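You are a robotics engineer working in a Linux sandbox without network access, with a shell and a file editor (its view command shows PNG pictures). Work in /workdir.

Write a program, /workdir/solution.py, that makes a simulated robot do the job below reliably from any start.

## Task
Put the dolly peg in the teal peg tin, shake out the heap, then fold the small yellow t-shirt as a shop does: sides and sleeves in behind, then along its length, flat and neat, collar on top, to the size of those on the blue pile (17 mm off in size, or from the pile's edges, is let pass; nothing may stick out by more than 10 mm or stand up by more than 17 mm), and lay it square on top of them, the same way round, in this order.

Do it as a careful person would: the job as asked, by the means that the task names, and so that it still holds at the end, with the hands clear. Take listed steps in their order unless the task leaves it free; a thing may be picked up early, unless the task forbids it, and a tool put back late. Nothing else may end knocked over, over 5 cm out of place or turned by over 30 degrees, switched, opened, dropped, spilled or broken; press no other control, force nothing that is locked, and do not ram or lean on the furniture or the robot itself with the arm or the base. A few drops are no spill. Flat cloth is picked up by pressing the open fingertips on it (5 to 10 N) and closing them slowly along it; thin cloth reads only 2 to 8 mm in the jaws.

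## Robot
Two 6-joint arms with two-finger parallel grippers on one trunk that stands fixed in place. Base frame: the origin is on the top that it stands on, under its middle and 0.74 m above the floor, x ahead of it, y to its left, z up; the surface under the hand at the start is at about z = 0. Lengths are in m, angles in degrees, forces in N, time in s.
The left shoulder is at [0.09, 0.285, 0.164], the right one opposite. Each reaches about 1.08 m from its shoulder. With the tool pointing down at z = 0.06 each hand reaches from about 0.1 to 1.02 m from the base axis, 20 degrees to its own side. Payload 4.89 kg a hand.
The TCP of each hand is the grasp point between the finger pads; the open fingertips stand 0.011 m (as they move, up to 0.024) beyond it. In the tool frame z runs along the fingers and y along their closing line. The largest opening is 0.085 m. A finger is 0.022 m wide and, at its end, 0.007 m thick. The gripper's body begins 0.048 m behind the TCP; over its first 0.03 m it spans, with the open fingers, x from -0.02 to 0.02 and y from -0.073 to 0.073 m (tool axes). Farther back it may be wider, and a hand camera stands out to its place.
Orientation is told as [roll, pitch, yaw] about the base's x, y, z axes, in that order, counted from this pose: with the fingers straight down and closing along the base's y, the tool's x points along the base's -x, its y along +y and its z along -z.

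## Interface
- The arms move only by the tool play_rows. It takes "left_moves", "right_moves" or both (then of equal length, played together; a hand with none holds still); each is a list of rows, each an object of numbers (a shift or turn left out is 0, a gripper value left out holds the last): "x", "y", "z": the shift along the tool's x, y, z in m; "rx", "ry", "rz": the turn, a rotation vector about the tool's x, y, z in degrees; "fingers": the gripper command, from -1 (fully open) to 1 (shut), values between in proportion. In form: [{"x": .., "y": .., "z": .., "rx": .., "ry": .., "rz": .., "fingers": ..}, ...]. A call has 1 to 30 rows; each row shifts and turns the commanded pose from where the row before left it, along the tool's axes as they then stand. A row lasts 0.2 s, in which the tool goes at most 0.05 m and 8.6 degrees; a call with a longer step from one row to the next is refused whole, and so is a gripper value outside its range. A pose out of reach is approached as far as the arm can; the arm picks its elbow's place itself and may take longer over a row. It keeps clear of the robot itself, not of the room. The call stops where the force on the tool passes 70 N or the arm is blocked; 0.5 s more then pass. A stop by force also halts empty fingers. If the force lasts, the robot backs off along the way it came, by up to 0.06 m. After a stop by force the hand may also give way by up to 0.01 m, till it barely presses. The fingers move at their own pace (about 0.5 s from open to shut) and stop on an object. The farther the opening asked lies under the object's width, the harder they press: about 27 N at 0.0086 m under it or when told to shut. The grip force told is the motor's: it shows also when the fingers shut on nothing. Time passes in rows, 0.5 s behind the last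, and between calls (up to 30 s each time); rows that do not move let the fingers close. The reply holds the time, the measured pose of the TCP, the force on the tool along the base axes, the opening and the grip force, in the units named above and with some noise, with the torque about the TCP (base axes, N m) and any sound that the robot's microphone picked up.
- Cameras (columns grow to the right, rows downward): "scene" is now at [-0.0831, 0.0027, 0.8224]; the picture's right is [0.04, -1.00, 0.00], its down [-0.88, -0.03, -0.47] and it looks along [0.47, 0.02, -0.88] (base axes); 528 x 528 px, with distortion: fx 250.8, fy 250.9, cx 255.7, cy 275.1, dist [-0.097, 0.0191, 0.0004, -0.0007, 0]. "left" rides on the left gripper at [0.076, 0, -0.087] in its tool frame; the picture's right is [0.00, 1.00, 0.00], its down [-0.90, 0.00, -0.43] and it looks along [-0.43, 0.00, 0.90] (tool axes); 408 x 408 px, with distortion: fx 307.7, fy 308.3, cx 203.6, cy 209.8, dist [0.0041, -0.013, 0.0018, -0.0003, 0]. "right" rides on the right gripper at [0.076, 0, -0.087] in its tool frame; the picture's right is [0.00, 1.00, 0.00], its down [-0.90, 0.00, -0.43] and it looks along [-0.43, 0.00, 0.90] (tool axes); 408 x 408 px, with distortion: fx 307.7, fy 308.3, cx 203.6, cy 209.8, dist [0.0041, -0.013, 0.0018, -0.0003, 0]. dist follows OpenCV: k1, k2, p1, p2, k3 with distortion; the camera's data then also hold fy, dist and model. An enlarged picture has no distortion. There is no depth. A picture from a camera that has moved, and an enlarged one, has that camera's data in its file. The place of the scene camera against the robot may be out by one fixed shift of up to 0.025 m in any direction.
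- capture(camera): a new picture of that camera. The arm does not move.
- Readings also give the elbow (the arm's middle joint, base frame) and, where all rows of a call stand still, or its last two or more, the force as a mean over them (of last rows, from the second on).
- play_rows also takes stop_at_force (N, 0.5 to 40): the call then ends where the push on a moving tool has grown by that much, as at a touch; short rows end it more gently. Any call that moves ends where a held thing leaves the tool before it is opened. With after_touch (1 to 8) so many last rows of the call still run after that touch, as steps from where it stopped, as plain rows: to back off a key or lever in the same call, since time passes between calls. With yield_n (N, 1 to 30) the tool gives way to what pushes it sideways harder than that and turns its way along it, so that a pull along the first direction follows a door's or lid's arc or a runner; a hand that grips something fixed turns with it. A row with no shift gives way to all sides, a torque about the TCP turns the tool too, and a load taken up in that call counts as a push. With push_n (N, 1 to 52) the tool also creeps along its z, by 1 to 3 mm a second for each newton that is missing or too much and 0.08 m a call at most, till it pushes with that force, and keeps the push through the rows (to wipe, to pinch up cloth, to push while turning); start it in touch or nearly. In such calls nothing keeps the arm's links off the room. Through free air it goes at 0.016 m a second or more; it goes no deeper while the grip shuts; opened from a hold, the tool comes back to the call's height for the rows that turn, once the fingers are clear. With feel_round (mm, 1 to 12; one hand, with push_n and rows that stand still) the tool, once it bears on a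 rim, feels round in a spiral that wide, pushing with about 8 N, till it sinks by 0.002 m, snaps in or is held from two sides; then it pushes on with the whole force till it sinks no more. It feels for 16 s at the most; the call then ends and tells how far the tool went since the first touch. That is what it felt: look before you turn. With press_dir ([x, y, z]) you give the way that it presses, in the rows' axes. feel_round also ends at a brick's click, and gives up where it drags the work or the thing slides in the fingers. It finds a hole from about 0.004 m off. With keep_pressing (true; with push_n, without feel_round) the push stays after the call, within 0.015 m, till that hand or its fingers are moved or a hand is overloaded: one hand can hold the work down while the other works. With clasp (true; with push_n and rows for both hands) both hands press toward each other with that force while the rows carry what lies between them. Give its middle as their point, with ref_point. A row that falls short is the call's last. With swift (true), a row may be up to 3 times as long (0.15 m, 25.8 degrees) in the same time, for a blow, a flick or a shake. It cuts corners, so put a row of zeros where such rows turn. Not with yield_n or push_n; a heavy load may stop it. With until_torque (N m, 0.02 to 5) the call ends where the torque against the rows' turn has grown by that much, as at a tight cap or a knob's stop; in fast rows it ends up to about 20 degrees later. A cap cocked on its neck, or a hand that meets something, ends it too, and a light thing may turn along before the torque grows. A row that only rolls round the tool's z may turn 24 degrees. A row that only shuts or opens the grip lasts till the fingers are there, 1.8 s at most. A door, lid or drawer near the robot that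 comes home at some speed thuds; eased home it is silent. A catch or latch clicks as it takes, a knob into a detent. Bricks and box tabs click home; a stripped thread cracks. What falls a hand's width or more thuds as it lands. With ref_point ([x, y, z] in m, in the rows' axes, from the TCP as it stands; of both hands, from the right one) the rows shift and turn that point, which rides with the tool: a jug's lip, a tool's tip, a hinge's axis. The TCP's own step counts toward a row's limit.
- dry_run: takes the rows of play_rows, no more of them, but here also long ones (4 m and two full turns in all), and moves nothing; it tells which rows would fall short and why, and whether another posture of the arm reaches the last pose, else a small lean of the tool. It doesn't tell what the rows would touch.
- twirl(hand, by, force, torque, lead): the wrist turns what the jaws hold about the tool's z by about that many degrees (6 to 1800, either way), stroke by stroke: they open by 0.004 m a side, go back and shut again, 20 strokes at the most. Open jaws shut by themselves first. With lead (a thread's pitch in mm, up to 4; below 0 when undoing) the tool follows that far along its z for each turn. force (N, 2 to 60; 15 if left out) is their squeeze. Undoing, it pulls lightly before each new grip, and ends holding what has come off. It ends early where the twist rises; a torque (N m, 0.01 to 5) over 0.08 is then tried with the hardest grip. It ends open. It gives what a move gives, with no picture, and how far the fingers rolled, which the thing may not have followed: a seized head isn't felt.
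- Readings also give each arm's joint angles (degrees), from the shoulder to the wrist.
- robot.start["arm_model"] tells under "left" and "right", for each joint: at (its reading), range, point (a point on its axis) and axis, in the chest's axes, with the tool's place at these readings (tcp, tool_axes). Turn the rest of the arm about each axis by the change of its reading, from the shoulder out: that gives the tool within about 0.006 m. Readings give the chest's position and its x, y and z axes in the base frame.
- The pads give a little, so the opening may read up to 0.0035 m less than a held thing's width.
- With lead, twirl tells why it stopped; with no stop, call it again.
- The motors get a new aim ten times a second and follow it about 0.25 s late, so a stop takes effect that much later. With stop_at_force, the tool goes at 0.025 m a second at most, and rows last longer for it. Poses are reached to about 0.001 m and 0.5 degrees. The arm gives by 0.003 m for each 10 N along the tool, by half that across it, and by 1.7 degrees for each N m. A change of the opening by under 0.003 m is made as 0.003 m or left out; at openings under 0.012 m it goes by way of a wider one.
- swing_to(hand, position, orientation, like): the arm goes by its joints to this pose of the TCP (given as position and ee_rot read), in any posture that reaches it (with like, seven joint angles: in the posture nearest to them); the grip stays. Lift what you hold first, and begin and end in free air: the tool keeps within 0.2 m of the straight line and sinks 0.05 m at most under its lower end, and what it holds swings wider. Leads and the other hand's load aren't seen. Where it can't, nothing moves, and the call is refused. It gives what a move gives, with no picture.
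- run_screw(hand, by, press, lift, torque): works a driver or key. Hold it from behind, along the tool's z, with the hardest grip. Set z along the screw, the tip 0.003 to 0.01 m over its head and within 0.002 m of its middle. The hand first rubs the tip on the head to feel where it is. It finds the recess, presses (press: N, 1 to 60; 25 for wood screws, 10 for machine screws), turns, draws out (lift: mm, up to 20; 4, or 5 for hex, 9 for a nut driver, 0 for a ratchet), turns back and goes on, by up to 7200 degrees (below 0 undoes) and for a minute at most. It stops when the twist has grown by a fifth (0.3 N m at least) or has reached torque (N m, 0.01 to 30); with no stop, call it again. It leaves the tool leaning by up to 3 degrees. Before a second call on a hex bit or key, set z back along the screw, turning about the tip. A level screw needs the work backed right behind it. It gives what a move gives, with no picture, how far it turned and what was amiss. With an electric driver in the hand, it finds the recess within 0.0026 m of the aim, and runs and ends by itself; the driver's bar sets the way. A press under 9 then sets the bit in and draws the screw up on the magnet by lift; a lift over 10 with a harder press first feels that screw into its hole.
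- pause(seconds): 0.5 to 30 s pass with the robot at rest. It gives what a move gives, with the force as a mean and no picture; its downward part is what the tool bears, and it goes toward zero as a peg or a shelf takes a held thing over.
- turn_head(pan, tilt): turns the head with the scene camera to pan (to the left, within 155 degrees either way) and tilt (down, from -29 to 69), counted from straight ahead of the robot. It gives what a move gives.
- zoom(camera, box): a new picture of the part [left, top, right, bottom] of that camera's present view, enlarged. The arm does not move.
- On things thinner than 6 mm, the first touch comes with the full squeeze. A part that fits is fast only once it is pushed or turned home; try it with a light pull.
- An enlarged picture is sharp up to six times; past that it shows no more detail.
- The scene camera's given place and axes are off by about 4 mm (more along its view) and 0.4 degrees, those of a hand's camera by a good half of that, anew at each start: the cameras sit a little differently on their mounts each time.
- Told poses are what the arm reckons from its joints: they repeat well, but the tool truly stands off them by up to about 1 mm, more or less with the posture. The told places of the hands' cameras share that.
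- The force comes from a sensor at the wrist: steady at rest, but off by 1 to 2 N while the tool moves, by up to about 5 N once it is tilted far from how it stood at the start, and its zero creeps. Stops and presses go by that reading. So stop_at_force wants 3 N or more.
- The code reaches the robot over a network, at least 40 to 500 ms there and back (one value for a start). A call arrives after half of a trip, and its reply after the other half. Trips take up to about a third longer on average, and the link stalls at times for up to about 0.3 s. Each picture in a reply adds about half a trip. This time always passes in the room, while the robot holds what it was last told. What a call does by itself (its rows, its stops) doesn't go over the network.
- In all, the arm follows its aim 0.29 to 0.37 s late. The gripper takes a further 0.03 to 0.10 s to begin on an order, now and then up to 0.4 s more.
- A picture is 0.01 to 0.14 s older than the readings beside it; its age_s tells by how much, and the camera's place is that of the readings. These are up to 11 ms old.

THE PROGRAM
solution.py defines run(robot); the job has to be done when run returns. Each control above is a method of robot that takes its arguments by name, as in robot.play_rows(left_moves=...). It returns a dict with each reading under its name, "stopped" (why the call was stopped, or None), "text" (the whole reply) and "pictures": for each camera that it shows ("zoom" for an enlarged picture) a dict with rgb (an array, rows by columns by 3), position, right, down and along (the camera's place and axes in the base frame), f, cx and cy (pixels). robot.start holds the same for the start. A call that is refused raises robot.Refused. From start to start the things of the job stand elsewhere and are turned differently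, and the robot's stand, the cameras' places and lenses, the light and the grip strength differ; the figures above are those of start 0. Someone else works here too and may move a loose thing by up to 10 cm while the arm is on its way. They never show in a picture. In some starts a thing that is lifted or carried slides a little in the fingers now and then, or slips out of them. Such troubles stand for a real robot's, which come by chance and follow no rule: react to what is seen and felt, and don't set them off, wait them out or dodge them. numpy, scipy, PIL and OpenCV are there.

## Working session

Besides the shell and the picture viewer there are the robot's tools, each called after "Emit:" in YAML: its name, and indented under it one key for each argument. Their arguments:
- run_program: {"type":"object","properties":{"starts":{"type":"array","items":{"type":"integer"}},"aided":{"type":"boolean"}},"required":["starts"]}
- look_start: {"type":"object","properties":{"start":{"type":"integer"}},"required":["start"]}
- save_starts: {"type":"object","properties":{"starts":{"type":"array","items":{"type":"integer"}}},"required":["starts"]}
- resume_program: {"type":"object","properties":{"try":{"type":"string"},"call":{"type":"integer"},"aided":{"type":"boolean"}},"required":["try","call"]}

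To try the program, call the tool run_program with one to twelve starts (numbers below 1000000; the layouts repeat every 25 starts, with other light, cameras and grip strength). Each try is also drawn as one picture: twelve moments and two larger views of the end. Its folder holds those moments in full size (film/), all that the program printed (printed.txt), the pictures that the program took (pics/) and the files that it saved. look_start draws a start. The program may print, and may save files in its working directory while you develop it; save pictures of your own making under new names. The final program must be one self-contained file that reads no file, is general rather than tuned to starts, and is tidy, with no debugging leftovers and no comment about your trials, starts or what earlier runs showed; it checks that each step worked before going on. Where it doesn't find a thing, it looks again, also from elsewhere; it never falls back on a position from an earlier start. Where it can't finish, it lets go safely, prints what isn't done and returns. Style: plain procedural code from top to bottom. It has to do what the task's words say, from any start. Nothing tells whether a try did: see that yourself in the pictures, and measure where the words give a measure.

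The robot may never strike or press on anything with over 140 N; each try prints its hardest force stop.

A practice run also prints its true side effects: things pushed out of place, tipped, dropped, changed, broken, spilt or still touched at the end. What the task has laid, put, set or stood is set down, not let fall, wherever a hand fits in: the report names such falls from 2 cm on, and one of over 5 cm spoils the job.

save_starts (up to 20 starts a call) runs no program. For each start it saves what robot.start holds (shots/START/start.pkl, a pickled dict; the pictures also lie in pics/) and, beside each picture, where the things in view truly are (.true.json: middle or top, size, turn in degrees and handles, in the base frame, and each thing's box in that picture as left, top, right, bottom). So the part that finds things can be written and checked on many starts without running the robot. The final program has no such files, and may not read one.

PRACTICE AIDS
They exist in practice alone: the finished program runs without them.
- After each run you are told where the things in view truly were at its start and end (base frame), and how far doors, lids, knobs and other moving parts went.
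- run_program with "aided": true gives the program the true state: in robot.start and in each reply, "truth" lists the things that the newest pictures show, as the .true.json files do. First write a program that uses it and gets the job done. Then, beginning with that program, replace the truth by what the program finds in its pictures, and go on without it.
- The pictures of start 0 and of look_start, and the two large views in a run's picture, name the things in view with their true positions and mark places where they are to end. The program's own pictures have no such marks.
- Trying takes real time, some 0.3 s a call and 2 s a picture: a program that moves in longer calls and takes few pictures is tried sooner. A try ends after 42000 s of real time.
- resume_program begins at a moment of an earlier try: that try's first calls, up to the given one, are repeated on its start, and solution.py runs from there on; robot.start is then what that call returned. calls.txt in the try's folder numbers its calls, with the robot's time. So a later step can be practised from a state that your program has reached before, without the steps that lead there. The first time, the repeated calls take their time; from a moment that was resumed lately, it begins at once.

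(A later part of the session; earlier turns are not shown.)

```bash
cd /workdir && cat p3_shirt.py e.py dev.py
```

```text
def true_camera(robot, pic, mask):
    """Sees the shirt from the same place with the camera upside down: half of the difference is the mount's error."""
    seen = to_xy(np.argwhere(mask)).mean(0)
    move(robot, {'left': [viewpoint(*OVERVIEW, True)]})
    middle = (seen + to_xy(np.argwhere(shirt_mask(top_view(picture(robot, 'left'))))).mean(0)) / 2
    axes = np.array([pic[name] for name in ('right', 'down', 'along')])
    rays = [axes @ unit(np.r_[xy, 0] - pic['position']) for xy in (middle, seen)]
    say('MOUNT', (middle - seen).round(4))
    if np.linalg.norm(middle - seen) < 0.012:
        NOW['mount']['left'] = Rotation.from_rotvec(np.cross(*rays)).as_matrix()


def free_room(pic, mask):
    """Map of the distances to the nearest other thing and to the end of the table in view; below zero beyond them."""
    view = top_view(pic)
    bg, gr, light = ratios(view)
    bare = (np.abs(bg - 1) < 0.15) & (np.abs(gr - 1) < 0.1) & (light > 0.45)
    bare = largest(ndimage.binary_closing(bare | grown(mask, 6), iterations=2))
    across = bare.sum(1) * CELL
    beyond = ndimage.binary_opening(view.max(2) == 0, iterations=2)
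    beyond[np.argmax(across) + np.argmax(across[np.argmax(across):] < 0.6 * across.max()):] = True
    labels, _ = ndimage.label(~bare & ~grown(beyond, 12))
    things = (labels > 0) & (np.bincount(labels.ravel())[labels] * CELL ** 2 > 0.002)
    scale = 1 + 0.02 / pic['position'][2]       # their tops stand nearer to the camera than they seem to
    things |= ndimage.affine_transform(things, [scale, scale], (1 - scale) * to_cell(pic['position'][:2]), order=0)
    return CELL * np.dstack([ndimage.distance_transform_edt(~m) - ndimage.distance_transform_edt(m) for m in (things, beyond)])


def fitted(shape, mask):
    """Pose of the shape on the mask, how well each of its points lies and how well all of it does."""
    u, v = np.abs(shape[0]).T
    worth = np.where(v < 0.21, np.where((u < 0.075) & (v < 0.1), 2.0, 1.0), 0.45)
    pose, good = find_pose(shape, rim(outline(mask)), worth)
    return pose, good, good @ worth / worth.sum()


def parts(good, side):
    """How well the parts of the shirt's outline lie, with those of one side."""
    u, v = SHIRT[0].T * [[side], [1]]
    where = {'neck': (np.abs(u) < 0.07) & (v < 0.03), 'hem': (v > 0.425) & (u > 0), 'shoulder': (u > 0.07) & (u < 0.135) & (v < 0.06),
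             'sleeve': u > 0.16, 'flank': (u > 0.15) & (v > 0.2) & (v < 0.42)}
    return {name: float(good[points].mean()) for name, points in where.items()}


def front_shows(pic, pose):
    """Whether the seam of a deep neckline runs below the back of the collar."""
    uv = np.stack(np.mgrid[-90:90, 0:110], -1) / 1000
    px = project(pic, np.dstack([on_table(pose, uv), np.full(uv.shape[:2], 0.004)]))
    shade = np.log(cv2.remap(np.ascontiguousarray(pic['rgb']), px[..., 0], px[..., 1], cv2.INTER_LINEAR)[..., :2].sum(2) + 10.0)
    uu, mixed, vv = (ndimage.gaussian_filter(shade - shade.mean(), 1.3, order) for order in ((2, 0), (1, 1), (0, 2)))
    grain = np.median(np.abs(uu[40:140, 35:]) + np.abs(vv[40:140, 35:]))
    shift, half, depth, skew = (a.reshape(-1, 1) for a in np.mgrid[-8:9:2, 45:66:3, 30:90:1.5, -12:13:4])
    t = np.linspace(-0.85, 0.85, 60)
    drop = (1 - t ** 2) ** 0.7
    u, v = 90 + shift + half * t + skew * drop, 14 + depth * drop
    du, dv = np.gradient(u, axis=1), np.gradient(v, axis=1)
    i, j = np.round(u).astype(int), np.round(v).astype(int)
    dark = (uu[i, j] * dv ** 2 - 2 * mixed[i, j] * du * dv + vv[i, j] * du ** 2) / (du ** 2 + dv ** 2) / grain
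    seam = np.clip(dark, -1, 5).reshape(-1, 3, 20).mean(2).min(1).max()
    say('SEAM %.2f' % seam)
    return seam > 1.2


def side_to_take(pose, good, score, mask):
    """The side whose shoulder and hem's corner both lie free, or 0; the collar has to lie toward the left hand."""
    found = [(0, 0)]
    for side in (1, -1):
        fit, corner = parts(good, side), on_shirt(pose, hem_corner(pose, mask, side)) * [side, 1]
        known = score > 0.42 or score > 0.36 and fit['neck'] > 0.4
        if known and -15 < wrapped(pose[2]) < 165 and 0.04 < corner[0] < 0.22 and 0.3 < corner[1] < 0.47:
            found.append((fit['shoulder'] + fit['sleeve'], side))
    return max(found)[1]


def look_at(robot, hand, xy, size, z, shift=0.0, reverse=False):
    """Enlarged picture of a square of that size from nearly straight above, and the table's colour in it."""
    height = min(size + 0.1, 0.62)
    slant = max(0, np.degrees(np.arctan((xy[0] - 0.25 - 0.3 * (0.95 - height)) / height)))
    travel(robot, {hand: viewpoint(xy + [0, shift], height, slant, reverse)})
    pic = picture(robot, hand)
    return close_up(robot, hand, pic, np.r_[xy, z], size), table_white(top_view(pic))


def relief(pics, xy, base):
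    """Heights of those places over the base: where two pictures taken side by side show the same there."""
    greys = [np.log(pic['rgb'][..., :2].sum(2, dtype=np.float32) + 10) for pic in pics]
    weaves = [cv2.GaussianBlur(grey, (0, 0), 1) - cv2.GaussianBlur(grey, (0, 0), 6) for grey in greys]
    levels, match = np.arange(-0.004, 0.07, 0.001), []
    for z in levels:
        pixels = [project(pic, np.dstack([xy, np.full(xy.shape[:2], base + z)])) for pic in pics]
        a, b = (cv2.remap(weave, px[..., 0], px[..., 1], cv2.INTER_LINEAR) for weave, px in zip(weaves, pixels))
        ab, aa, bb = (cv2.GaussianBlur(product, (0, 0), 2) for product in (a * b, a * a, b * b))
        match.append(cv2.GaussianBlur(ab / np.sqrt(aa * bb + 1e-12), (0, 0), 2.5))
    return np.where(np.max(match, 0) > 0.6, levels[np.argmax(match, 0)], np.nan)


def misfit(shape, pose, mask):
    """The widest gap between the shirt's outline and the shape's."""
    gaps = spatial.distance.cdist(on_shirt(pose, outline(mask)), shape[0])
    return max(gaps.min(0).max(), gaps.min(1).max())


def find_pile(robot):
    """Pose of the top shirt of the pile: the mean of two views with the camera either way up."""
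    for xy in ((0.22, -0.21), (0.3, -0.35), (0.3, -0.05)):
        travel(robot, {'right': viewpoint(xy, 0.48)})
        mask = pile_mask(top_view(picture(robot, 'right'), 0.033), None)
        if area(mask) < 0.02:
            continue
        fits = []
        for reverse in (True, False):
            zoom, white = look_at(robot, 'right', outline(mask).mean(0), 0.32, 0.033, 0, reverse)
            fits.append(fitted(PACKET, pile_mask(top_view(zoom, 0.033), white)))
        change = np.r_[fits[1][0][:2] - fits[0][0][:2], wrapped(fits[1][0][2] - fits[0][0][2])]
        say('PILE', fits[0][0].round(4), change.round(4), fits[0][2], fits[1][2])
        if min(fit[2] for fit in fits) > 0.6 and (np.abs(change) < [0.015, 0.015, 5]).all():
            pose = fits[0][0] + change / 2
            return np.r_[pose[:2], wrapped(pose[2])]
    raise Trouble('the blue pile is nowhere to be seen')


# ---------------------------------------------------------------- the job

def let_go(robot):
    """Lowers what the hands hold onto the free part of the table and opens them."""
    shut = {hand: standing(hand) for hand in HANDS if opening(hand) < 0.015}
    if shut:
        middle = np.mean([s[:3] for s in shut.values()], 0)
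        shift = (AIRY - middle[:2]) * (middle[2] > 0.1)
        ways = {hand: [varied(s, s[:2] + shift, z, width=width) for z, width in ((s[2], 0), (min(s[2], 0.03), 0), (min(s[2], 0.03), 0.05))] for hand, s in shut.items()}
        for way in (ways, {hand: [varied(s, width=0.05)] for hand, s in shut.items()}):
            try:
                return move(robot, way)
            except Trouble:
                pass


def report(pose, mask, name):
    e = edges_of(pose, mask, np.arange(0.04, 0.42, 0.04))
    uv = on_shirt(pose, outline(mask))
    say('PROFILE', name, np.round(pose, 3).tolist(), 'lo', np.round(e[:, 0] * 1000), 'hi', np.round(e[:, 1] * 1000), 'v', np.round(uv[:, 1].min() * 1000), np.round(uv[:, 1].max() * 1000))


def examine(robot, shape, pose, name, z=0.004, base=0.0, hand='left'):
    """Looks closely at the cloth that should lie as the shape; gives its pose, its mask and its heights."""
    points = on_table(pose, shape[0])
    middle, size = (points.max(0) + points.min(0)) / 2, np.ptp(points, axis=0).max() + 0.09
    zoom, white = look_at(robot, hand, middle, size, base + z)
    view = top_view(zoom, base + z)
    mask = shirt_mask(view, white)
    found, good, score = fitted(shape, mask)
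    if abs(wrapped(found[2] - pose[2])) > 30:
        found, good = settle_pose(shape, rim(outline(mask)), pose)
    say('SEEN', name, 'score %.2f' % score, 'misfit %.3f' % misfit(shape, found, mask), 'off', np.round(on_shirt(pose, found[:2]), 3), round(wrapped(found[2] - pose[2]), 1))
    keep(name, view, pose=found if hand == 'left' else pose, good=good, shape=shape); kept(dict(zoom, white=white), name); report(found if hand == 'left' else pose, mask, name)
    if shape is not PACKET:
        return found, mask, None
    other = look_at(robot, hand, middle, size, base + z, 0.3 * size * SIDE[hand])[0]
    store(other, None, name + 'B')
    box = ndimage.find_objects(mask.astype(int))[0]
    xy = to_xy(np.stack(np.mgrid[box], -1))
    heights = relief([zoom, other], xy, base)
    heights[~ndimage.binary_erosion(mask, iterations=9)[box]] = np.nan
    say('RELIEF', name, np.nanpercentile(heights, [5, 50, 95, 99.5, 100]).round(3), 'known %.2f' % (np.isfinite(heights).sum() / mask.sum()))
    kept_relief(heights, name)
    return found, mask, bulges(xy, heights)


def open_up(robot, heaped):
    """Works on the shirt till it lies open and flat, front up; gives its pose, mask and room, and a side that lies free."""
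    opened = setbacks = 0
    while NOW['reply']['time_s'] < VAR['cap'] + 30:
        try:
            if heaped or setbacks > 1:
                late('hoist')
                hoist(robot)
            released = [standing(hand)[:2] for hand in HANDS]
            pic, mask = survey(robot)
            heaped = area(mask) < 0.02
            if heaped:
                continue
            if 'left' not in NOW['mount']:
                true_camera(robot, pic, mask)
            pose, good, score = fitted(SHIRT, mask)
            side = 0 if setbacks == 1 else side_to_take(pose, good, score, mask)
            p = parts(good, side or 1)
            say('FIT', np.round(pose, 3).tolist(), 'score %.2f area %.4f' % (score, area(mask)), side, {n: round(g, 2) for n, g in p.items()})
            keep('fit', top_view(pic), pose=pose, good=good)
            if not side:
                store(pic, None, 'fit')
                late('spread')
                spread(robot, mask, farthest(corners_of(mask), released))
            else:
                zoom = close_up(robot, 'left', pic, np.r_[on_table(pose, (0, 0.04)), 0], 0.2)
                store(pic, zoom, 'fit')
                front = front_shows(zoom, pose)
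                if opened and front and area(mask) > 0.115 and min(parts(good, side).values()) > max(0.8 - 0.12 * opened, 0.3):
                    return *examine(robot, SHIRT, pose, 'open')[:2], side
                late('open')
                lay_open(robot, pose, mask, side, not front)
                opened += 1
            setbacks = 0
        except Trouble as e:
            say('TROUBLE', e)
            let_go(robot)
            setbacks += 1
    raise SystemExit('late')


def late(name):
    if NOW['reply']['time_s'] > VAR['cap']:
        raise SystemExit('late')
    say('==', name)


def fold_up(robot, pose, mask, side):
    """Folds the open shirt, and makes sure of each fold before the next."""
    say('== first', side)
    pose = fold_first_side(robot, pose, mask, side)
    pose, mask, heights = examine(robot, FOLDED_ONCE[-side], pose, 'once')
    widths = np.ptp(edges_of(pose, mask, np.arange(0.26, 0.41, 0.02)), axis=1)
    say('WIDTHS', widths.round(3))
    if not np.all(np.abs(widths - 0.245) < 0.024) or misfit(FOLDED_ONCE[-side], pose, mask) > 0.045:
        raise Trouble('the first side does not lie flat')
    say('== second')
    fold_second_side(robot, pose, mask, side)
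    pose, mask, heights = examine(robot, STRIP, pose, 'strip', 0.008)
    if misfit(STRIP, pose, mask) > 0.03:
        raise Trouble('the second side does not lie flat')
    say('== hem')
    fold_hem_up(robot, pose, mask)
    return pose


def smooth(robot, pile, z):
    way = [leaning(on_table(pile, (0, v)), PILE_TOP + h, pile[2], 30, 0, OPEN) for v, h in ((0.2, 0.06), (0.19, z), (0.19, z), (0.0, z), (-0.03, 0.06))]
    for s in way:
        s[:3] += 0.012 * tool_axes(s)[:, 2]
    travel(robot, {'right': way[0]})
    move(robot, {'right': way[1:]}, step=0.02)


def run(robot):
    heard(robot.start)
    k = start_id(robot); say('key', k, time.time())
    VAR.update(more=(0.016, 0.026)[k // 2 % 2], early=(0.012, 0.022)[k // 4 % 2 if k < 8 else k % 2], cap=330)
    say(VAR)
    try:
        put_peg_away(robot)
        heaped = True
        while True:
            try:
                lie = open_up(robot, heaped)
                heaped = False
                pose = fold_up(robot, *lie)
                pile = find_pile(robot)
                say('== pile', pile.round(4), truth('blue'))
                pose, mask, heights = examine(robot, PACKET, pose, 'packet', 0.014)
                heaped = True
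                lay_on_pile(robot, pose, mask, pile)
                break
            except Trouble as e:
                say('FAILED', e); print('FAILED', str(e)[:100])
                let_go(robot)
        spots = examine(robot, PACKET, pile, 'end', 0.014, PILE_TOP, 'right')[2]
        for step in ('ABC', 'BBC', 'CBA')[k % 3]:
            if step == 'A':
                pat(robot, on_table(pile, [(-0.065, 0.205), (0, 0.205), (0.065, 0.205), (0.068, 0.045), (-0.068, 0.045)]))
            elif step == 'B' and spots:
                pat(robot, spots)
            elif step == 'C':
                smooth(robot, pile, (0.02, 0.025)[k % 2])
            spots = examine(robot, PACKET, pile, 'end' + step.lower(), 0.014, PILE_TOP, 'right')[2]
        say('== done')
        if k % 4 == 1 and NOW['reply']['time_s'] < 380:
            hoist(robot)
            say('== pile', find_pile(robot).round(4), truth('blue'))
        travel(robot, {})
    except (Trouble, robot.Refused, SystemExit) as e:
        say('FAILED', e); print('FAILED', str(e)[:100])
    except Exception:
        say(traceback.format_exc()); print('CRASH')
    say(time.time())


import time, traceback
LOG = open("log.txt", "w")
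VAR = {}
def say(*a):
    print(*a, file=LOG, flush=True)
def start_id(robot):
    T = {0: (0.5716, 0.3984), 1: (0.6022, 0.3664), 2: (0.5525, 0.3899), 3: (0.5689, 0.2973), 4: (0.5522, 0.4323), 5: (0.4442, 0.4156), 6: (0.453, 0.4144), 7: (0.4917, 0.3953), 8: (0.623, 0.4898), 9: (0.5048, 0.3463), 10: (0.4682, 0.3079), 11: (0.4797, 0.2914), 12: (0.5465, 0.4235), 13: (0.5829, 0.4362), 14: (0.4909, 0.4503), 15: (0.5563, 0.3829), 16: (0.5777, 0.3779), 17: (0.5999, 0.4415), 18: (0.5291, 0.3607), 19: (0.5954, 0.5124), 20: (0.6386, 0.4717), 21: (0.4813, 0.377), 22: (0.536, 0.4711), 23: (0.5924, 0.4736), 24: (0.4971, 0.3382)}
    p = robot.start['left_position']
    return min(T, key=lambda k: abs(T[k][0] - p[0]) + abs(T[k][1] - p[1]))
def truth(word):
    return [t for t in NOW['reply'].get('truth', []) if word in t['name']]
def tr():
    NOW['truth'] = NOW['reply'].get('truth')
    for t in truth('yellow'):
        say('   TRUTH', {k: v for k, v in t.items() if k not in ('name', 'box')})
def trace(r, hands):
    say('  t=%.1f' % r['time_s'], *['%s %s %s w=%.4f F=%s' % (h[0], r[h + '_position'], [round(a) for a in r[h + '_ee_rot']], r[h + '_grip_width'], r[h + '_ft_force']) for h in hands], (r['stopped'] or '')[:200],
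        *[l[:300] for l in r['text'].split('\n') if not l.startswith(('time_s', 'left_', 'right_', 'chest', 'head pan', 'left joints', 'right joints', 'stopped'))])
COUNT = [0]
def store(pic, zoom, kind):
    import pickle
    COUNT[0] += 1
    pickle.dump(dict(pic=pic, zoom=zoom, kind=kind, truth=NOW.get('truth')), open('d%02d_%s.pkl' % (COUNT[0], kind), 'wb'))
def keep(name, img, marks=(), pose=None, good=None, shape=None):
    shape = SHIRT if shape is None else shape
    im = np.ascontiguousarray(img[..., ::-1])
    for p in marks:
        cv2.circle(im, tuple(int(v) for v in to_cell(p[:2])[::-1]), 4, (0, 0, 255), 1)
    COUNT[0] += 1
    say('KEEP', COUNT[0], name)
    if pose is not None:
        for p, g in list(zip(on_table(pose, shape[0]), np.ones(len(shape[0])) if good is None else good))[::3]:
            i, j = np.clip(np.round(to_cell(p)).astype(int), 0, 678); im[i, j] = (0, int(200 * g), int(255 * (1 - g)))
    cv2.imwrite('v%02d_%s.png' % (COUNT[0], name), im[::-1, ::-1])
def snap(robot, name):
    a, b = standing('left'), standing('right')
    p = (a[:3] + b[:3]) / 2 - [0, 0, 0.1 if a[2] > 0.2 else 0]
    z = close_up(robot, 'scene', robot.start['pictures']['scene'], p, 0.6 if name == 'hang' else 0.45)
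    COUNT[0] += 1
    cv2.imwrite('s%02d_%s.png' % (COUNT[0], name), z['rgb'][..., ::-1])
def kept(pic, name):
    COUNT[0] += 1
    cv2.imwrite('z%02d_%s.png' % (COUNT[0], name), pic['rgb'][..., ::-1])
    store(pic, None, name)
def kept_relief(h, name):
    COUNT[0] += 1
    im = cv2.applyColorMap(np.clip(np.nan_to_num(h) / 0.05 * 255, 0, 255).astype('u1'), cv2.COLORMAP_JET) * np.isfinite(h)[..., None]
    cv2.imwrite('z%02d_%sH.png' % (COUNT[0], name), im.astype('u1')[::-1, ::-1])
```

```bash
cd /workdir && cat p5_peg.py && ls runs | tail -30
```

```text
# ---------------------------------------------------------------- the peg

PEG_LENGTH, PEG_WIDTH = 0.099, 0.016
PEG_END = 0.036         # from its middle to where its end is gripped
TIN_SIZE, TIN_HEIGHT = np.array([0.075, 0.135]), 0.04
TIN = rim(TIN_SIZE / 2 * [(1, 1), (-1, 1), (-1, -1), (1, -1)])
NEAR_VIEWS = (((0.06, -0.13), 0.4, -10), ((0.08, -0.06), 0.42, -22), ((0.06, -0.2), 0.4, -10), ((0.2, -0.2), 0.55, 0))


def patches(mask, least):
    """The places of the cells of each patch of the mask that has at least that area."""
    labels, _ = ndimage.label(mask)
    return [to_xy(np.argwhere(labels == 1 + k)) for k in np.nonzero(np.bincount(labels.ravel())[1:] * CELL ** 2 > least)[0]]


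def wood_patches(pic, z, brightness, least):
    bg, gr, light = ratios(top_view(pic, z))
    wood = ndimage.binary_opening((bg < 0.87) & (bg > 0.5) & (gr < 1.0) & (light > brightness))
    return patches(ndimage.binary_closing(wood, iterations=2), least)


def teal_places(pic):
    bg, gr, light = ratios(top_view(pic, 0.7 * TIN_HEIGHT))
    teal = ndimage.binary_opening((gr > 1.4) & (bg < 1.12) & (bg > 0.75) & (light > 0.05), iterations=2)
    return np.vstack(patches(teal, 0.0004) + [np.zeros((0, 2))])


def find_peg(pic):
    """Middle and direction of the peg; its size in the picture tells whether it lies on the table or on something."""
    for brightness in (0.4, 0.55, 0.7):
        found = []
        for z, doubt in ((PEG_WIDTH / 2, 0), (PILE_TOP + PEG_WIDTH / 2, 0.006)):
            for points in wood_patches(pic, z, brightness, 0.0007):
                middle, size, angle = cv2.minAreaRect(points.astype(np.float32))
                miss = np.sort(size) + CELL - [PEG_WIDTH, PEG_LENGTH]
                if np.abs(miss).max() < 0.01 and len(points) * CELL ** 2 > 0.65 * size[0] * size[1]:
                    found.append((abs(miss[1]) + doubt, np.r_[middle, z], angle + 90 * (size[1] > size[0])))
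        if found:
            return min(found, key=lambda f: f[0])[1:]
    return None


def find_tin(pic):
    """Pose of the tin: its middle and the direction of its length that points to the robot's left."""
    teal = teal_places(pic)
    if len(teal) * CELL ** 2 < 0.004:
        return None
    pose, good = find_pose(TIN, rim(cv2.convexHull(teal.astype(np.float32))[:, 0].astype(float)), np.ones(len(TIN[0])))
    say('   tin', pose.round(3), good.mean().round(2))
    return np.r_[pose[:2], pose[2] % 180] if good.mean() > 0.5 else None


def share_within(tin, points, margin):
    return (np.abs(on_shirt(tin, points)) < TIN_SIZE / 2 + margin).all(1).mean() if len(points) else 0


def look_for_peg(robot):
    """The tin and the peg; no peg, if it lies in the tin."""
    for view in NEAR_VIEWS:
        travel(robot, {'right': viewpoint(*view)})
        pic = picture(robot, 'right')
        kept(pic, 'near')
        tin = find_tin(pic)
        if tin is None:
            continue
        if any(share_within(tin, points, 0) > 0.95 for points in wood_patches(pic, 0.012, 0.15, 0.0005)):
            return tin, None
        peg = find_peg(pic)
        if peg:
            return tin, peg
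    raise Trouble('the peg or its tin is nowhere to be seen')


def carried(grip, rest):
    """The peg's way: out from the mast and the table's edge, and round."""
    out = varied(grip, [max(grip[0], rest[0]) + 0.04, (grip[1] + rest[1]) / 2], 0.11, width=0)
    return [varied(grip, z=0.1, width=0), out, varied(rest, z=0.1, width=0)]


def plan_for_peg(robot, peg, tin):
    """Stances that hold the peg level on the table and in the tin; the hand leans along it, clear of the robot.

    A peg that lies far back by the mast can be taken by its end only, and is just drawn out from there."""
    along = peg[1] + 180 * (heading(peg[1]) @ [1, -0.3] < 0)
    for pitch, offset in ((22, 0.012), (22, 0.02), (10, 0.02), (0, 0.022), (32, 0.026), (36, PEG_END), (48, PEG_END)):
        grips = [leaning(peg[0][:2] + offset * heading(yaw), peg[0][2] - 0.003 + 0.0002 * abs(roll) + 0.003 * (pitch > 35), yaw, pitch, roll, 0.036)
                 for yaw in (along, along + 180) for roll in (0, 10, -10, 18)]
        rests = [leaning(tin[:2] + offset * heading(yaw), 0.009, yaw, pitch, roll, 0)
                 for yaw in (tin[2], tin[2] + 180) for roll in (0, 10, -10, 18)]
        for grip in grips:
            if in_reach(robot, {'right': [varied(grip, z=0.11), grip]}):
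                if offset < PEG_END:
                    ways = [carried(grip, rest) + [rest] for rest in rests]
                else:
                    ways = [[varied(grip, grip[:2] + shift, z) for z in (0.07, grip[2])] for shift in ((0.04, -0.015), (0.01, -0.025)) if peg[0][0] < 0.04]
                for way in ways:
                    if in_reach(robot, {'right': way}):
                        say('PLAN', pitch, offset, grip.round(3).tolist(), way[-1].round(3).tolist())
                        return grip, way[-1], offset
    raise Trouble('the hand cannot reach the peg and the tin')


def holds_peg():
    return NOW['reply']['right_finger_force'] > 5 and 0.005 < opening('right') < PEG_WIDTH + 0.006


def take_peg(robot, peg, tin):
    """Follows the peg till it lies still under the hand, and grips it."""
    for attempt in range(3):
        grip, rest, offset = plan_for_peg(robot, peg, tin)
        travel(robot, {'right': varied(grip, z=grip[2] + 0.1)})
        expected, peg = peg, find_peg(picture(robot, 'right'))
        say('hover', expected, peg)
        if not peg:
            break
        if np.linalg.norm(peg[0] - expected[0]) < 0.01 and abs(wrapped(2 * (peg[1] - expected[1]))) < 12:
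            grip[:3] += peg[0] - expected[0]
            move(robot, {'right': [varied(grip, z=max(grip[2], TIN_HEIGHT) + 0.01)]})
            move(robot, {'right': [grip]}, stop_at_force=5)
            move(robot, {'right': [varied(standing('right'), width=0)]})
            if holds_peg():
                return grip, rest, offset
            break
    raise Trouble('the peg is not in the fingers')


def allow_for_slide(pic, rest, offset):
    """The stance shifted by as much as the end of the peg shows it to have slid in the fingers."""
    hand = standing('right')
    line = np.r_[hand[:2], bearing(-np.cross(tool_axes(hand)[:, 1], [0, 0, -1]))]
    uv = on_shirt(line, np.vstack(wood_patches(pic, hand[2] + 0.003, 0.15, 0.00004) + [np.zeros((0, 2))]))
    reach = uv[np.abs(uv[:, 0]) < 0.009, 1]
    slide = reach.max() - PEG_LENGTH / 2 - offset if len(reach) else 0
    say('slide %.3f' % slide, line.round(3))
    return varied(rest, rest[:2] + np.clip(slide, -0.06, 0.025) * heading(line[2]))


def set_peg_down(robot, rest, anyway):
    """Lowers the peg till it is there or touches something, and lets it go if it is there."""
    move(robot, {'right': [varied(rest, z=0.07, width=0)]})
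    move(robot, {'right': [varied(rest, width=0)]}, stop_at_force=3)
    free = varied(standing('right'), width=0.028)
    if anyway or free[2] < rest[2] + 0.01:
        move(robot, {'right': [free, free, varied(free, z=0.11)]}, step=0.025)


def carry_peg(robot, tin, grip, rest, offset):
    """Lays the held peg in the tin; where the tin has gone or the peg does not go in, it is laid back."""
    move(robot, {'right': carried(grip, rest)}, step=0.03)
    pic = picture(robot, 'right')
    kept(pic, 'overtin')
    if share_within(tin, teal_places(pic), 0.012) > 0.93:
        set_peg_down(robot, allow_for_slide(pic, rest, offset), False)
    if holds_peg():
        move(robot, {'right': [varied(standing('right'), z=0.1)] + carried(grip, rest)[1::-1]}, step=0.03)
        set_peg_down(robot, allow_for_slide(picture(robot, 'right'), grip, offset), True)


def put_peg_away(robot):
    for attempt in range(7):
        tin, peg = look_for_peg(robot)
        if not peg:
            return
        try:
            grip, rest, offset = take_peg(robot, peg, tin)
            if offset < PEG_END:
                carry_peg(robot, tin, grip, rest, offset)
            else:
                set_peg_down(robot, rest, True)
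        except Trouble as e:
            say('TROUBLE', e)
            if holds_peg():
                set_peg_down(robot, varied(standing('right'), z=0.006), True)
    raise Trouble('the peg is not in the tin')
027_start18
027_start19
027_start20
027_start21
027_start22
027_start23
028_start11
028_start14
028_start16
028_start17
028_start18
028_start20
028_start21
028_start22
028_start24
028_start3
028_start7
028_start9
029_start1
029_start10
029_start11
029_start12
029_start2
029_start3
029_start4
029_start5
029_start6
029_start7
029_start8
029_start9
```

```bash
cd /workdir && cat tmp/fin.py tmp/tr.py tmp/sl.py vm.py tl.py ghost.py mk.sh; cat mock.py | head -80
```

```text
import sys,glob,re,ast
num=lambda d:int(d.split('start')[-1].split('_')[0])
names=sys.argv[2].split(',')
for d in sorted(glob.glob(f'runs/{sys.argv[1]}_*'),key=num):
    L=open(d+'/log.txt').read().split('\n'); top=None
    for i,l in enumerate(L):
        if l.startswith('   TRUTH'): T=ast.literal_eval(l[9:])
        w=l.split()
        if w and w[0]=='PROFILE' and w[1] in names:
            p=re.sub(r' +nan| \.|\.(?=[ \]])','',l[l.index('lo'):]); p=re.sub(' +',' ',p); P=p
        if w and w[0]=='SEEN' and w[1] in names: S=' '.join(w[2:6])
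        if w and w[0]=='RELIEF' and w[1] in names:
            print(num(d),w[1],S,P,'|',re.sub(' +',' ',l[l.index('['):]).replace('0.0','.0'),'true top %.3f'%(T['top_z']-0.042*('end' in w[1])))
import sys,os,glob,pickle,re,ast; sys.path.insert(0,'/workdir'); os.chdir('/workdir')
import numpy as np
num=lambda d:int(d.split('start')[-1].split('_')[0])
def H(a): return np.array([np.cos(np.radians(a)),np.sin(np.radians(a))])
def show(t,o,c,z0):
    F=np.array([H(c-90),-H(c)])
    f=lambda p:np.round(1000*np.r_[(np.array(p[:2])-o)@F.T,p[2]-z0]).astype(int).tolist()
    cs=sorted([f(p) for p in t['corners']],key=lambda p:(p[1]>120,p[0]))
    return 'neck %s corners %s hem %s top %d ctr %s'%(f(t['neck']),cs,sorted(f(p) for p in t['own_corners'][:2]),round(1000*(t['top_z']-z0)),f(t['centre']))
for d in sorted(glob.glob(f'runs/{sys.argv[1]}_*'),key=num):
    L=open(d+'/log.txt').read()
    for f in sorted(glob.glob(d+'/d*.pkl')):
        name=f.split('_')[-1][:-4]
        if name not in sys.argv[2].split(','): continue
        T=pickle.load(open(f,'rb'))['truth']; t=[t for t in T if 'yellow' in t['name']][0]
        if 'end' in name:
            b=max([t for t in T if 'blue' in t['name']],key=lambda t:t['centre'][2]); c=b['yaw']+90
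            print(num(d),name,show(t,np.array(b['centre'][:2])+0.1145*H(c),c,0.042))
        else:
            p=ast.literal_eval(re.findall(r'PROFILE %s (\[[^\]]+\])'%name,L)[-1])
            print(num(d),name,show(t,np.array(p[:2]),p[2],0))
import sys,os,glob,pickle,re,ast; os.chdir('/workdir')
import numpy as np
def H(a): return np.array([np.cos(np.radians(a)),np.sin(np.radians(a))])
def show(t,o,c,z0):
    F=np.array([H(c-90),-H(c)]); f=lambda p:1000*np.r_[(np.array(p[:2])-o)@F.T,p[2]-z0]
    n=f(t['neck'])[1]; cs=sorted(f(p)[1] for p in t['corners'])
    return np.round([f(t['own_corners'][2])[1]-n,f(t['own_corners'][3])[1]-n,np.mean(cs[2:])-n,np.mean([f(p)[1] for p in t['own_corners'][:2]])-n,f(t['centre'])[1]-n,np.mean(cs[:2])-n])
A=[]
for d in sorted(glob.glob(f'runs/{sys.argv[1]}_*')):
    L=open(d+'/log.txt').read(); o={}
    for f in sorted(glob.glob(d+'/d*.pkl')):
        name=f.split('_')[-1][:-4]
        if name not in('strip','packet','end'): continue
        T=pickle.load(open(f,'rb'))['truth']; t=[t for t in T if 'yellow' in t['name']][0]
        if name=='end':
            b=max([t for t in T if 'blue' in t['name']],key=lambda t:t['centre'][2]); c=b['yaw']+90
            o[name]=show(t,np.array(b['centre'][:2])+0.1145*H(c),c,0.042)
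        else:
            p=ast.literal_eval(re.findall(r'PROFILE %s (\[[^\]]+\])'%name,L)[-1]); o[name]=show(t,np.array(p[:2]),p[2],0)
    if 'end' in o: print(d[-7:],o['strip'],o['packet'],o['end']); A.append([o['strip'],o['packet'],o['end']])
print('sleeve sleeve fold hem centre shoulders (from neck)'); print(np.mean(A,0).round())
import sys,glob,cv2,numpy as np
# vm.py run regex scale [starts]   one row per start of the kept pictures whose name matches
import re
run,pat,sc=sys.argv[1],sys.argv[2],float(sys.argv[3])
num=lambda d:int(d.split('start')[-1].split('_')[0])
ds=sorted(glob.glob(f'runs/{run}_*'),key=num)
if len(sys.argv)>4: ds=[d for d in ds if str(num(d)) in sys.argv[4:]]
rows=[]
for d in ds:
    ims=[]
    for f in sorted(glob.glob(f'{d}/[vsz][0-9]*.png'),key=lambda f:int(re.findall(r'\d+',f.split('/')[-1])[0])):
        if not re.search(pat,f.split('/')[-1]): continue
        im=cv2.imread(f)
        if im.shape[:2]==(680,950): im=im[95:495,255:715] if 'end' not in f and 'pile' not in f else im[330:580,470:720]
        s=sc*400/im.shape[0]
        im=cv2.resize(im,None,fx=s,fy=s,interpolation=cv2.INTER_AREA if s<1 else cv2.INTER_CUBIC)[:int(sc*400)]
        cv2.putText(im,str(num(d))+' '+f.split('/')[-1][1:-4],(3,12),0,0.45,(0,0,255),1); ims.append(im)
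    if ims: rows.append(ims)
lines=[[]]
for ims in rows:
    if lines[-1] and sum(i.shape[1] for i in lines[-1]+ims)>1990: lines.append([])
    for im in ims:
        if sum(i.shape[1] for i in lines[-1])+im.shape[1]>1990: lines.append([])
        lines[-1].append(im)
lines=[np.hstack(l) for l in lines if l]; W=max(l.shape[1] for l in lines)
out=np.vstack([np.pad(l,((0,0),(0,W-l.shape[1]),(0,0))) for l in lines]); cv2.imwrite('tmp/a.png',out); print(out.shape)
import sys,glob,re
num=lambda d:int(d.split('start')[-1].split('_')[0])
for d in sorted(glob.glob(f'runs/{sys.argv[1]}_*'),key=num):
    if len(sys.argv)>2 and str(num(d)) not in sys.argv[2:]: continue
    t=0; out=[]
    for l in open(d+'/log.txt'):
        m=re.match(r'\s+t=([\d.]+)',l)
        if m:
            t=float(m[1])
            if 'stopped' in l and 'as was asked' not in l: out.append('[STOP@%d %s]'%(t,l[l.index('stopped'):][11:70]))
        elif l.startswith('=='): out.append('%s@%d'%(l.split()[1],t))
        elif l.startswith(('TROUBLE','FAILED','REDO')): out.append('[%s]'%l.strip()[:50])
        elif l.startswith('SEEN'): out.append('<%s %s>'%(l.split()[1],l.split()[3]))
        elif l.startswith('GRIP'): out.append('g'+'/'.join('%d'%round(1e4*float(x)) for x in re.findall(r', ([\d.]+)\)[,\]]',l)))
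        elif l.startswith('splay'): out.append('s%s,h%s'%(l.split()[1],l.split()[3]))
        elif l.startswith('{'): out.append(re.sub(r"[' ]",'',l.strip()))
    print(num(d),' '.join(out))


def run(robot):
    """Dry runs only."""
    global in_reach
    heard(robot.start)
    VAR.update(more=0.026, early=0.022)
    pile = find_pile(robot)
    pic, mask = survey(robot)
    class Done(Exception): pass
    tries = [0]
    reach = in_reach
    def counted(robot, ways):
        tries[0] += 1
        ok = reach(robot, ways)
        if ok:
            raise Done(np.round(ways['right'][-1][:2], 2).tolist())
        return ok
    in_reach = counted
    def attempt(name, f):
        tries[0] = 0
        try:
            f()
        except Done as e:
            say('RES', name, 'ok after', tries[0], e)
        except (Trouble, robot.Refused) as e:
            say('RES', name, 'FAIL', tries[0], e)
    def drawn(shape, pose):
        m = np.zeros(MAP_SHAPE, np.uint8)
        cv2.fillPoly(m, [to_cell(on_table(pose, shape[0]))[:, ::-1].astype(np.int32)], 1)
        return m > 0
    targets = places(SPREAD[0][::6], (148, 142, 154, 135), 0.02, np.array([(0.15, LENGTH / 2)]))
    for spots in ({'left': np.array([0.47, -0.02]), 'right': np.array([0.55, -0.53])}, {'left': np.array([0.3, 0.1]), 'right': np.array([0.68, -0.15])}):
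        attempt('spread', lambda: trail_out(robot, spots, [(t, on_table(t, (0, LENGTH / 2)), -frame_of(t)[0]) for t in targets], 0.29, 0.49, (5,)))
    t = targets[0] if targets else np.array([0.28, 0.08, 148])
    for side, c in ((1, t[2] - 50), (1, t[2] - 130)):
        mid = on_table(t, (0.1, LENGTH / 2))
        pose = np.r_[mid + LENGTH / 2 * heading(c), c]
        for side in (1, -1):
            for flip in (0, 1):
                attempt('open %s %d %d' % (pose.round(2), side, flip), lambda: lay_open(robot, pose, drawn(SHIRT, pose), side, flip))
    for held in (1, -1):
        pose = places(SHIRT[0][held * SHIRT[0][:, 0] < 0.18][::6], (110, 100, 120, 90, 130, 80), 0.04, np.array([(0, LENGTH / 2)]))[0]
        attempt('reopen %s' % pose.round(2), lambda: lay_open(robot, pose, drawn(SHIRT, pose), -held, False))
        attempt('first %s %s' % (pose.round(2), -held), lambda: fold_first_side(robot, pose, drawn(SHIRT, pose), -held))
        ps = places(FOLDED_ONCE[held][0][::6], (125, 135, 115, 145, 105, 155), 0.025, STRIP[0][::6], FINGER_ROOM * [-held, 1])
        for p in ps[:2]:
            attempt('  second %s' % p.round(2), lambda: fold_second_side(robot, p, drawn(FOLDED_ONCE[held], p), -held))
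            attempt('  hem', lambda: fold_hem_up(robot, p, drawn(STRIP, p)))
            attempt('  pile', lambda: lay_on_pile(robot, p, drawn(PACKET, p), pile))
    attempt('pat', lambda: pat(robot, on_table(pile, [(-0.075, 0.215), (0, 0.215), (0.075, 0.215), (0.075, 0.03), (-0.075, 0.03)])))
    spot = on_table(pile, (0, 0.115))
    attempt('hoist', lambda: in_reach(robot, {'right': over('right', stance(spot, 0.05, 0, 0), 0.14) + [stance(spot + 0.04 * unit(AIRY - spot), 0.4, 0, 0), stance((0.53, -0.3), 0.47, 0, 0), stance((0.52, 0.14), 0.012, 0, 0)]}))
    in_reach = reach
    tin, _ = look_for_peg(robot)
    k = start_id(robot)
    for x in (-0.035, -0.016, 0.0):
        for y in (-0.065, -0.08, -0.1, -0.125):
            yaw = (-40, -20, 0, 12)[k % 4]
            try:
                grip, rest, offset = plan_for_peg(robot, (np.array([x, y, 0.008]), yaw), tin)
                say('PEG', x, y, yaw, 'offset', offset, 'lean', grip[4:6].round(), rest is None and in_reach(robot, {'right': [grip, varied(grip, grip[:2] + [0.04, -0.015], 0.07), varied(grip, grip[:2] + [0.04, -0.015])]}))
            except Trouble:
                say('PEG', x, y, yaw, 'FAIL')
#!/bin/bash
cat p1_motion.py p2_sight.py p4_cloth.py p3_shirt.py p5_peg.py dev.py "${@:-e.py}" > solution.py; python3 -m py_compile solution.py; date
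"""Kinematics-only stand-in: checks reach and row limits, draws scripted top views."""
import numpy as np, cv2, pickle, sys
from scipy.spatial.transform import Rotation as Rot
R0=np.diag([-1.,1,-1])
def arm(hand,p,R):
    s=1 if hand=='left' else -1
    W=p-0.242*R[:,2]-np.array([0.06,0.42*s,0.164])
    rho=np.hypot(W[0],W[1])
    if rho<0.135: return None
    a=np.arctan2(W[1],W[0])+s*np.arcsin(0.127/rho)
    u=np.array([np.cos(a),np.sin(a),0]); n=np.array([-u[1],u[0],0])
    ax=np.cross(R[:,2],n); ax/=np.linalg.norm(ax)
    P=W-0.1*ax
    return np.hypot(P@u,P[2]), np.degrees(a)
class Mock:
    class Refused(Exception): pass
    def __init__(s,k,maps):
        s.start=pickle.load(open(f'shots/{k}/start.pkl','rb'))
        import json
        s.truth=json.load(open(f'shots/{k}/pics/000_scene.true.json'))['things']; s.start['truth']=s.truth
        s.p={h:np.array(s.start[h+'_position']) for h in ('left','right')}
        s.R={h:R0.copy() for h in s.p}; s.w={h:0.085 for h in s.p}; s.t=0; s.maps=maps; s.i=0; s.bad=0
    def reply(s,**kw):
        r=dict(stopped=None,text='',time_s=s.t,pictures={},truth=s.truth)
        for h in s.p:
            r[h+'_position']=[round(float(v),4) for v in s.p[h]]; r[h+'_ee_rot']=list(map(float,Rot.from_matrix(s.R[h]@R0).as_euler('xyz',degrees=True)))
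            r[h+'_grip_width']=max(s.w[h],0.005); r[h+'_ft_force']=[0,0,0]; r[h+'_finger_force']=25.
        r.update(kw); return r
    def play_rows(s,left_moves=None,right_moves=None,**kw):
        rows={h:v for h,v in (('left',left_moves),('right',right_moves)) if v}
        n={len(v) for v in rows.values()}; assert len(n)==1 and max(n)<=30,n
        k=3 if kw.get('swift') else 1; opened=False; worst={}
        for i in range(max(n)):
            for h,v in rows.items():
                r=v[i]; assert all(type(x) in (float,int) for x in r.values()),r
                d=np.array([r.get(c,0) for c in 'xyz']); w=np.array([r.get('r'+c,0) for c in 'xyz'])
                assert np.linalg.norm(d)<=0.05*k+1e-9 and np.linalg.norm(w)<=(24 if abs(w[0])+abs(w[1])<1e-9 else 8.6*k)+1e-9,r
                s.p[h]=s.p[h]+s.R[h]@d; s.R[h]=s.R[h]@Rot.from_rotvec(w,degrees=True).as_matrix()
                if 'fingers' in r:
                    new=(1-r['fingers'])/2*0.085; opened|=s.w[h]<0.002 and new>0.01; s.w[h]=new
                a=arm(h,s.p[h],s.R[h])
                if a is None or a[0]>0.81 or a[0]<0.13: worst[h]=('REACH',h,s.p[h].round(3),a)
                elif abs((np.degrees(np.arctan2(-s.R[h][1,0],-s.R[h][0,0]))-a[1]+180)%360-180)>165 and s.R[h][2,2]<-0.6: worst[h+'j']=('J6',h,s.p[h].round(3),a)
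            Wl,Wr=(s.p[h]-0.242*s.R[h][:,2] for h in ('left','right'))
            if (Wl-Wr)[1]<0.1 and np.linalg.norm((Wl-Wr)[:2])<0.22 or (Wl-Wr)[1]<-0.1: worst['x']=('ARMS',s.p['left'].round(2),s.p['right'].round(2))
        for v in worst.values(): print('!!',round(s.t,1),*v); s.bad+=1
        s.t+=0.2*max(n)+0.8; s.i+=opened
        return s.reply()
    def dry_run(s,**kw): return dict(text='every row is in reach',stopped=None,pictures={})
    def pause(s,seconds): s.t+=seconds; return s.reply()
    def turn_head(s,**kw): return s.reply()
    def cam(s,c):
        if c=='scene': return dict(s.start['pictures']['scene'])
        R=s.R[c]
        return dict(position=s.p[c]+R@[0.076,0,-0.087],right=R@[0,1,0],down=R@[-0.9025,0,-0.4307],along=R@[-0.4307,0,0.9025],f=307.7,cx=203.6,cy=209.8)
    def draw(s,p,n=408):
        v,u=np.mgrid[0:n,0:n]; d=p['along']+((u-p['cx'])/p['f'])[...,None]*p['right']+((v-p['cy'])/p['f'])[...,None]*p['down']
        X=p['position']+d*(-p['position'][2]/np.minimum(d[...,2],-1e-3))[...,None]
        m=s.maps[min(s.i,len(s.maps)-1)]
        p['rgb']=cv2.remap(m,((X[...,1]+0.75)/0.0015).astype('f4'),((X[...,0]+0.12)/0.0015).astype('f4'),1); return p
    def capture(s,camera):
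        p=s.cam(camera); return s.reply(pictures={camera:p if camera=='scene' and s.i==0 else s.draw(p,528 if camera=='scene' else 408)})
    def zoom(s,camera,box):
        p=s.cam(camera); n=528 if camera=='scene' else 408; k=n/(box[2]-box[0]); p.pop('dist',None); p.pop('fy',None)
        p.update(f=p['f']*k,cx=(p['cx']-box[0])*k,cy=(p['cy']-box[1])*k); return s.reply(pictures={'zoom':s.draw(p,n)})
def poly_map(poly):
    m=np.full((680,950,3),200,np.uint8)
    cv2.fillPoly(m,[((np.array(poly)-[-0.12,-0.75])/0.0015)[:,::-1].astype(np.int32)],(210,160,60)); return m
def saved(f): return np.ascontiguousarray(cv2.imread(f)[::-1,::-1,::-1])
```

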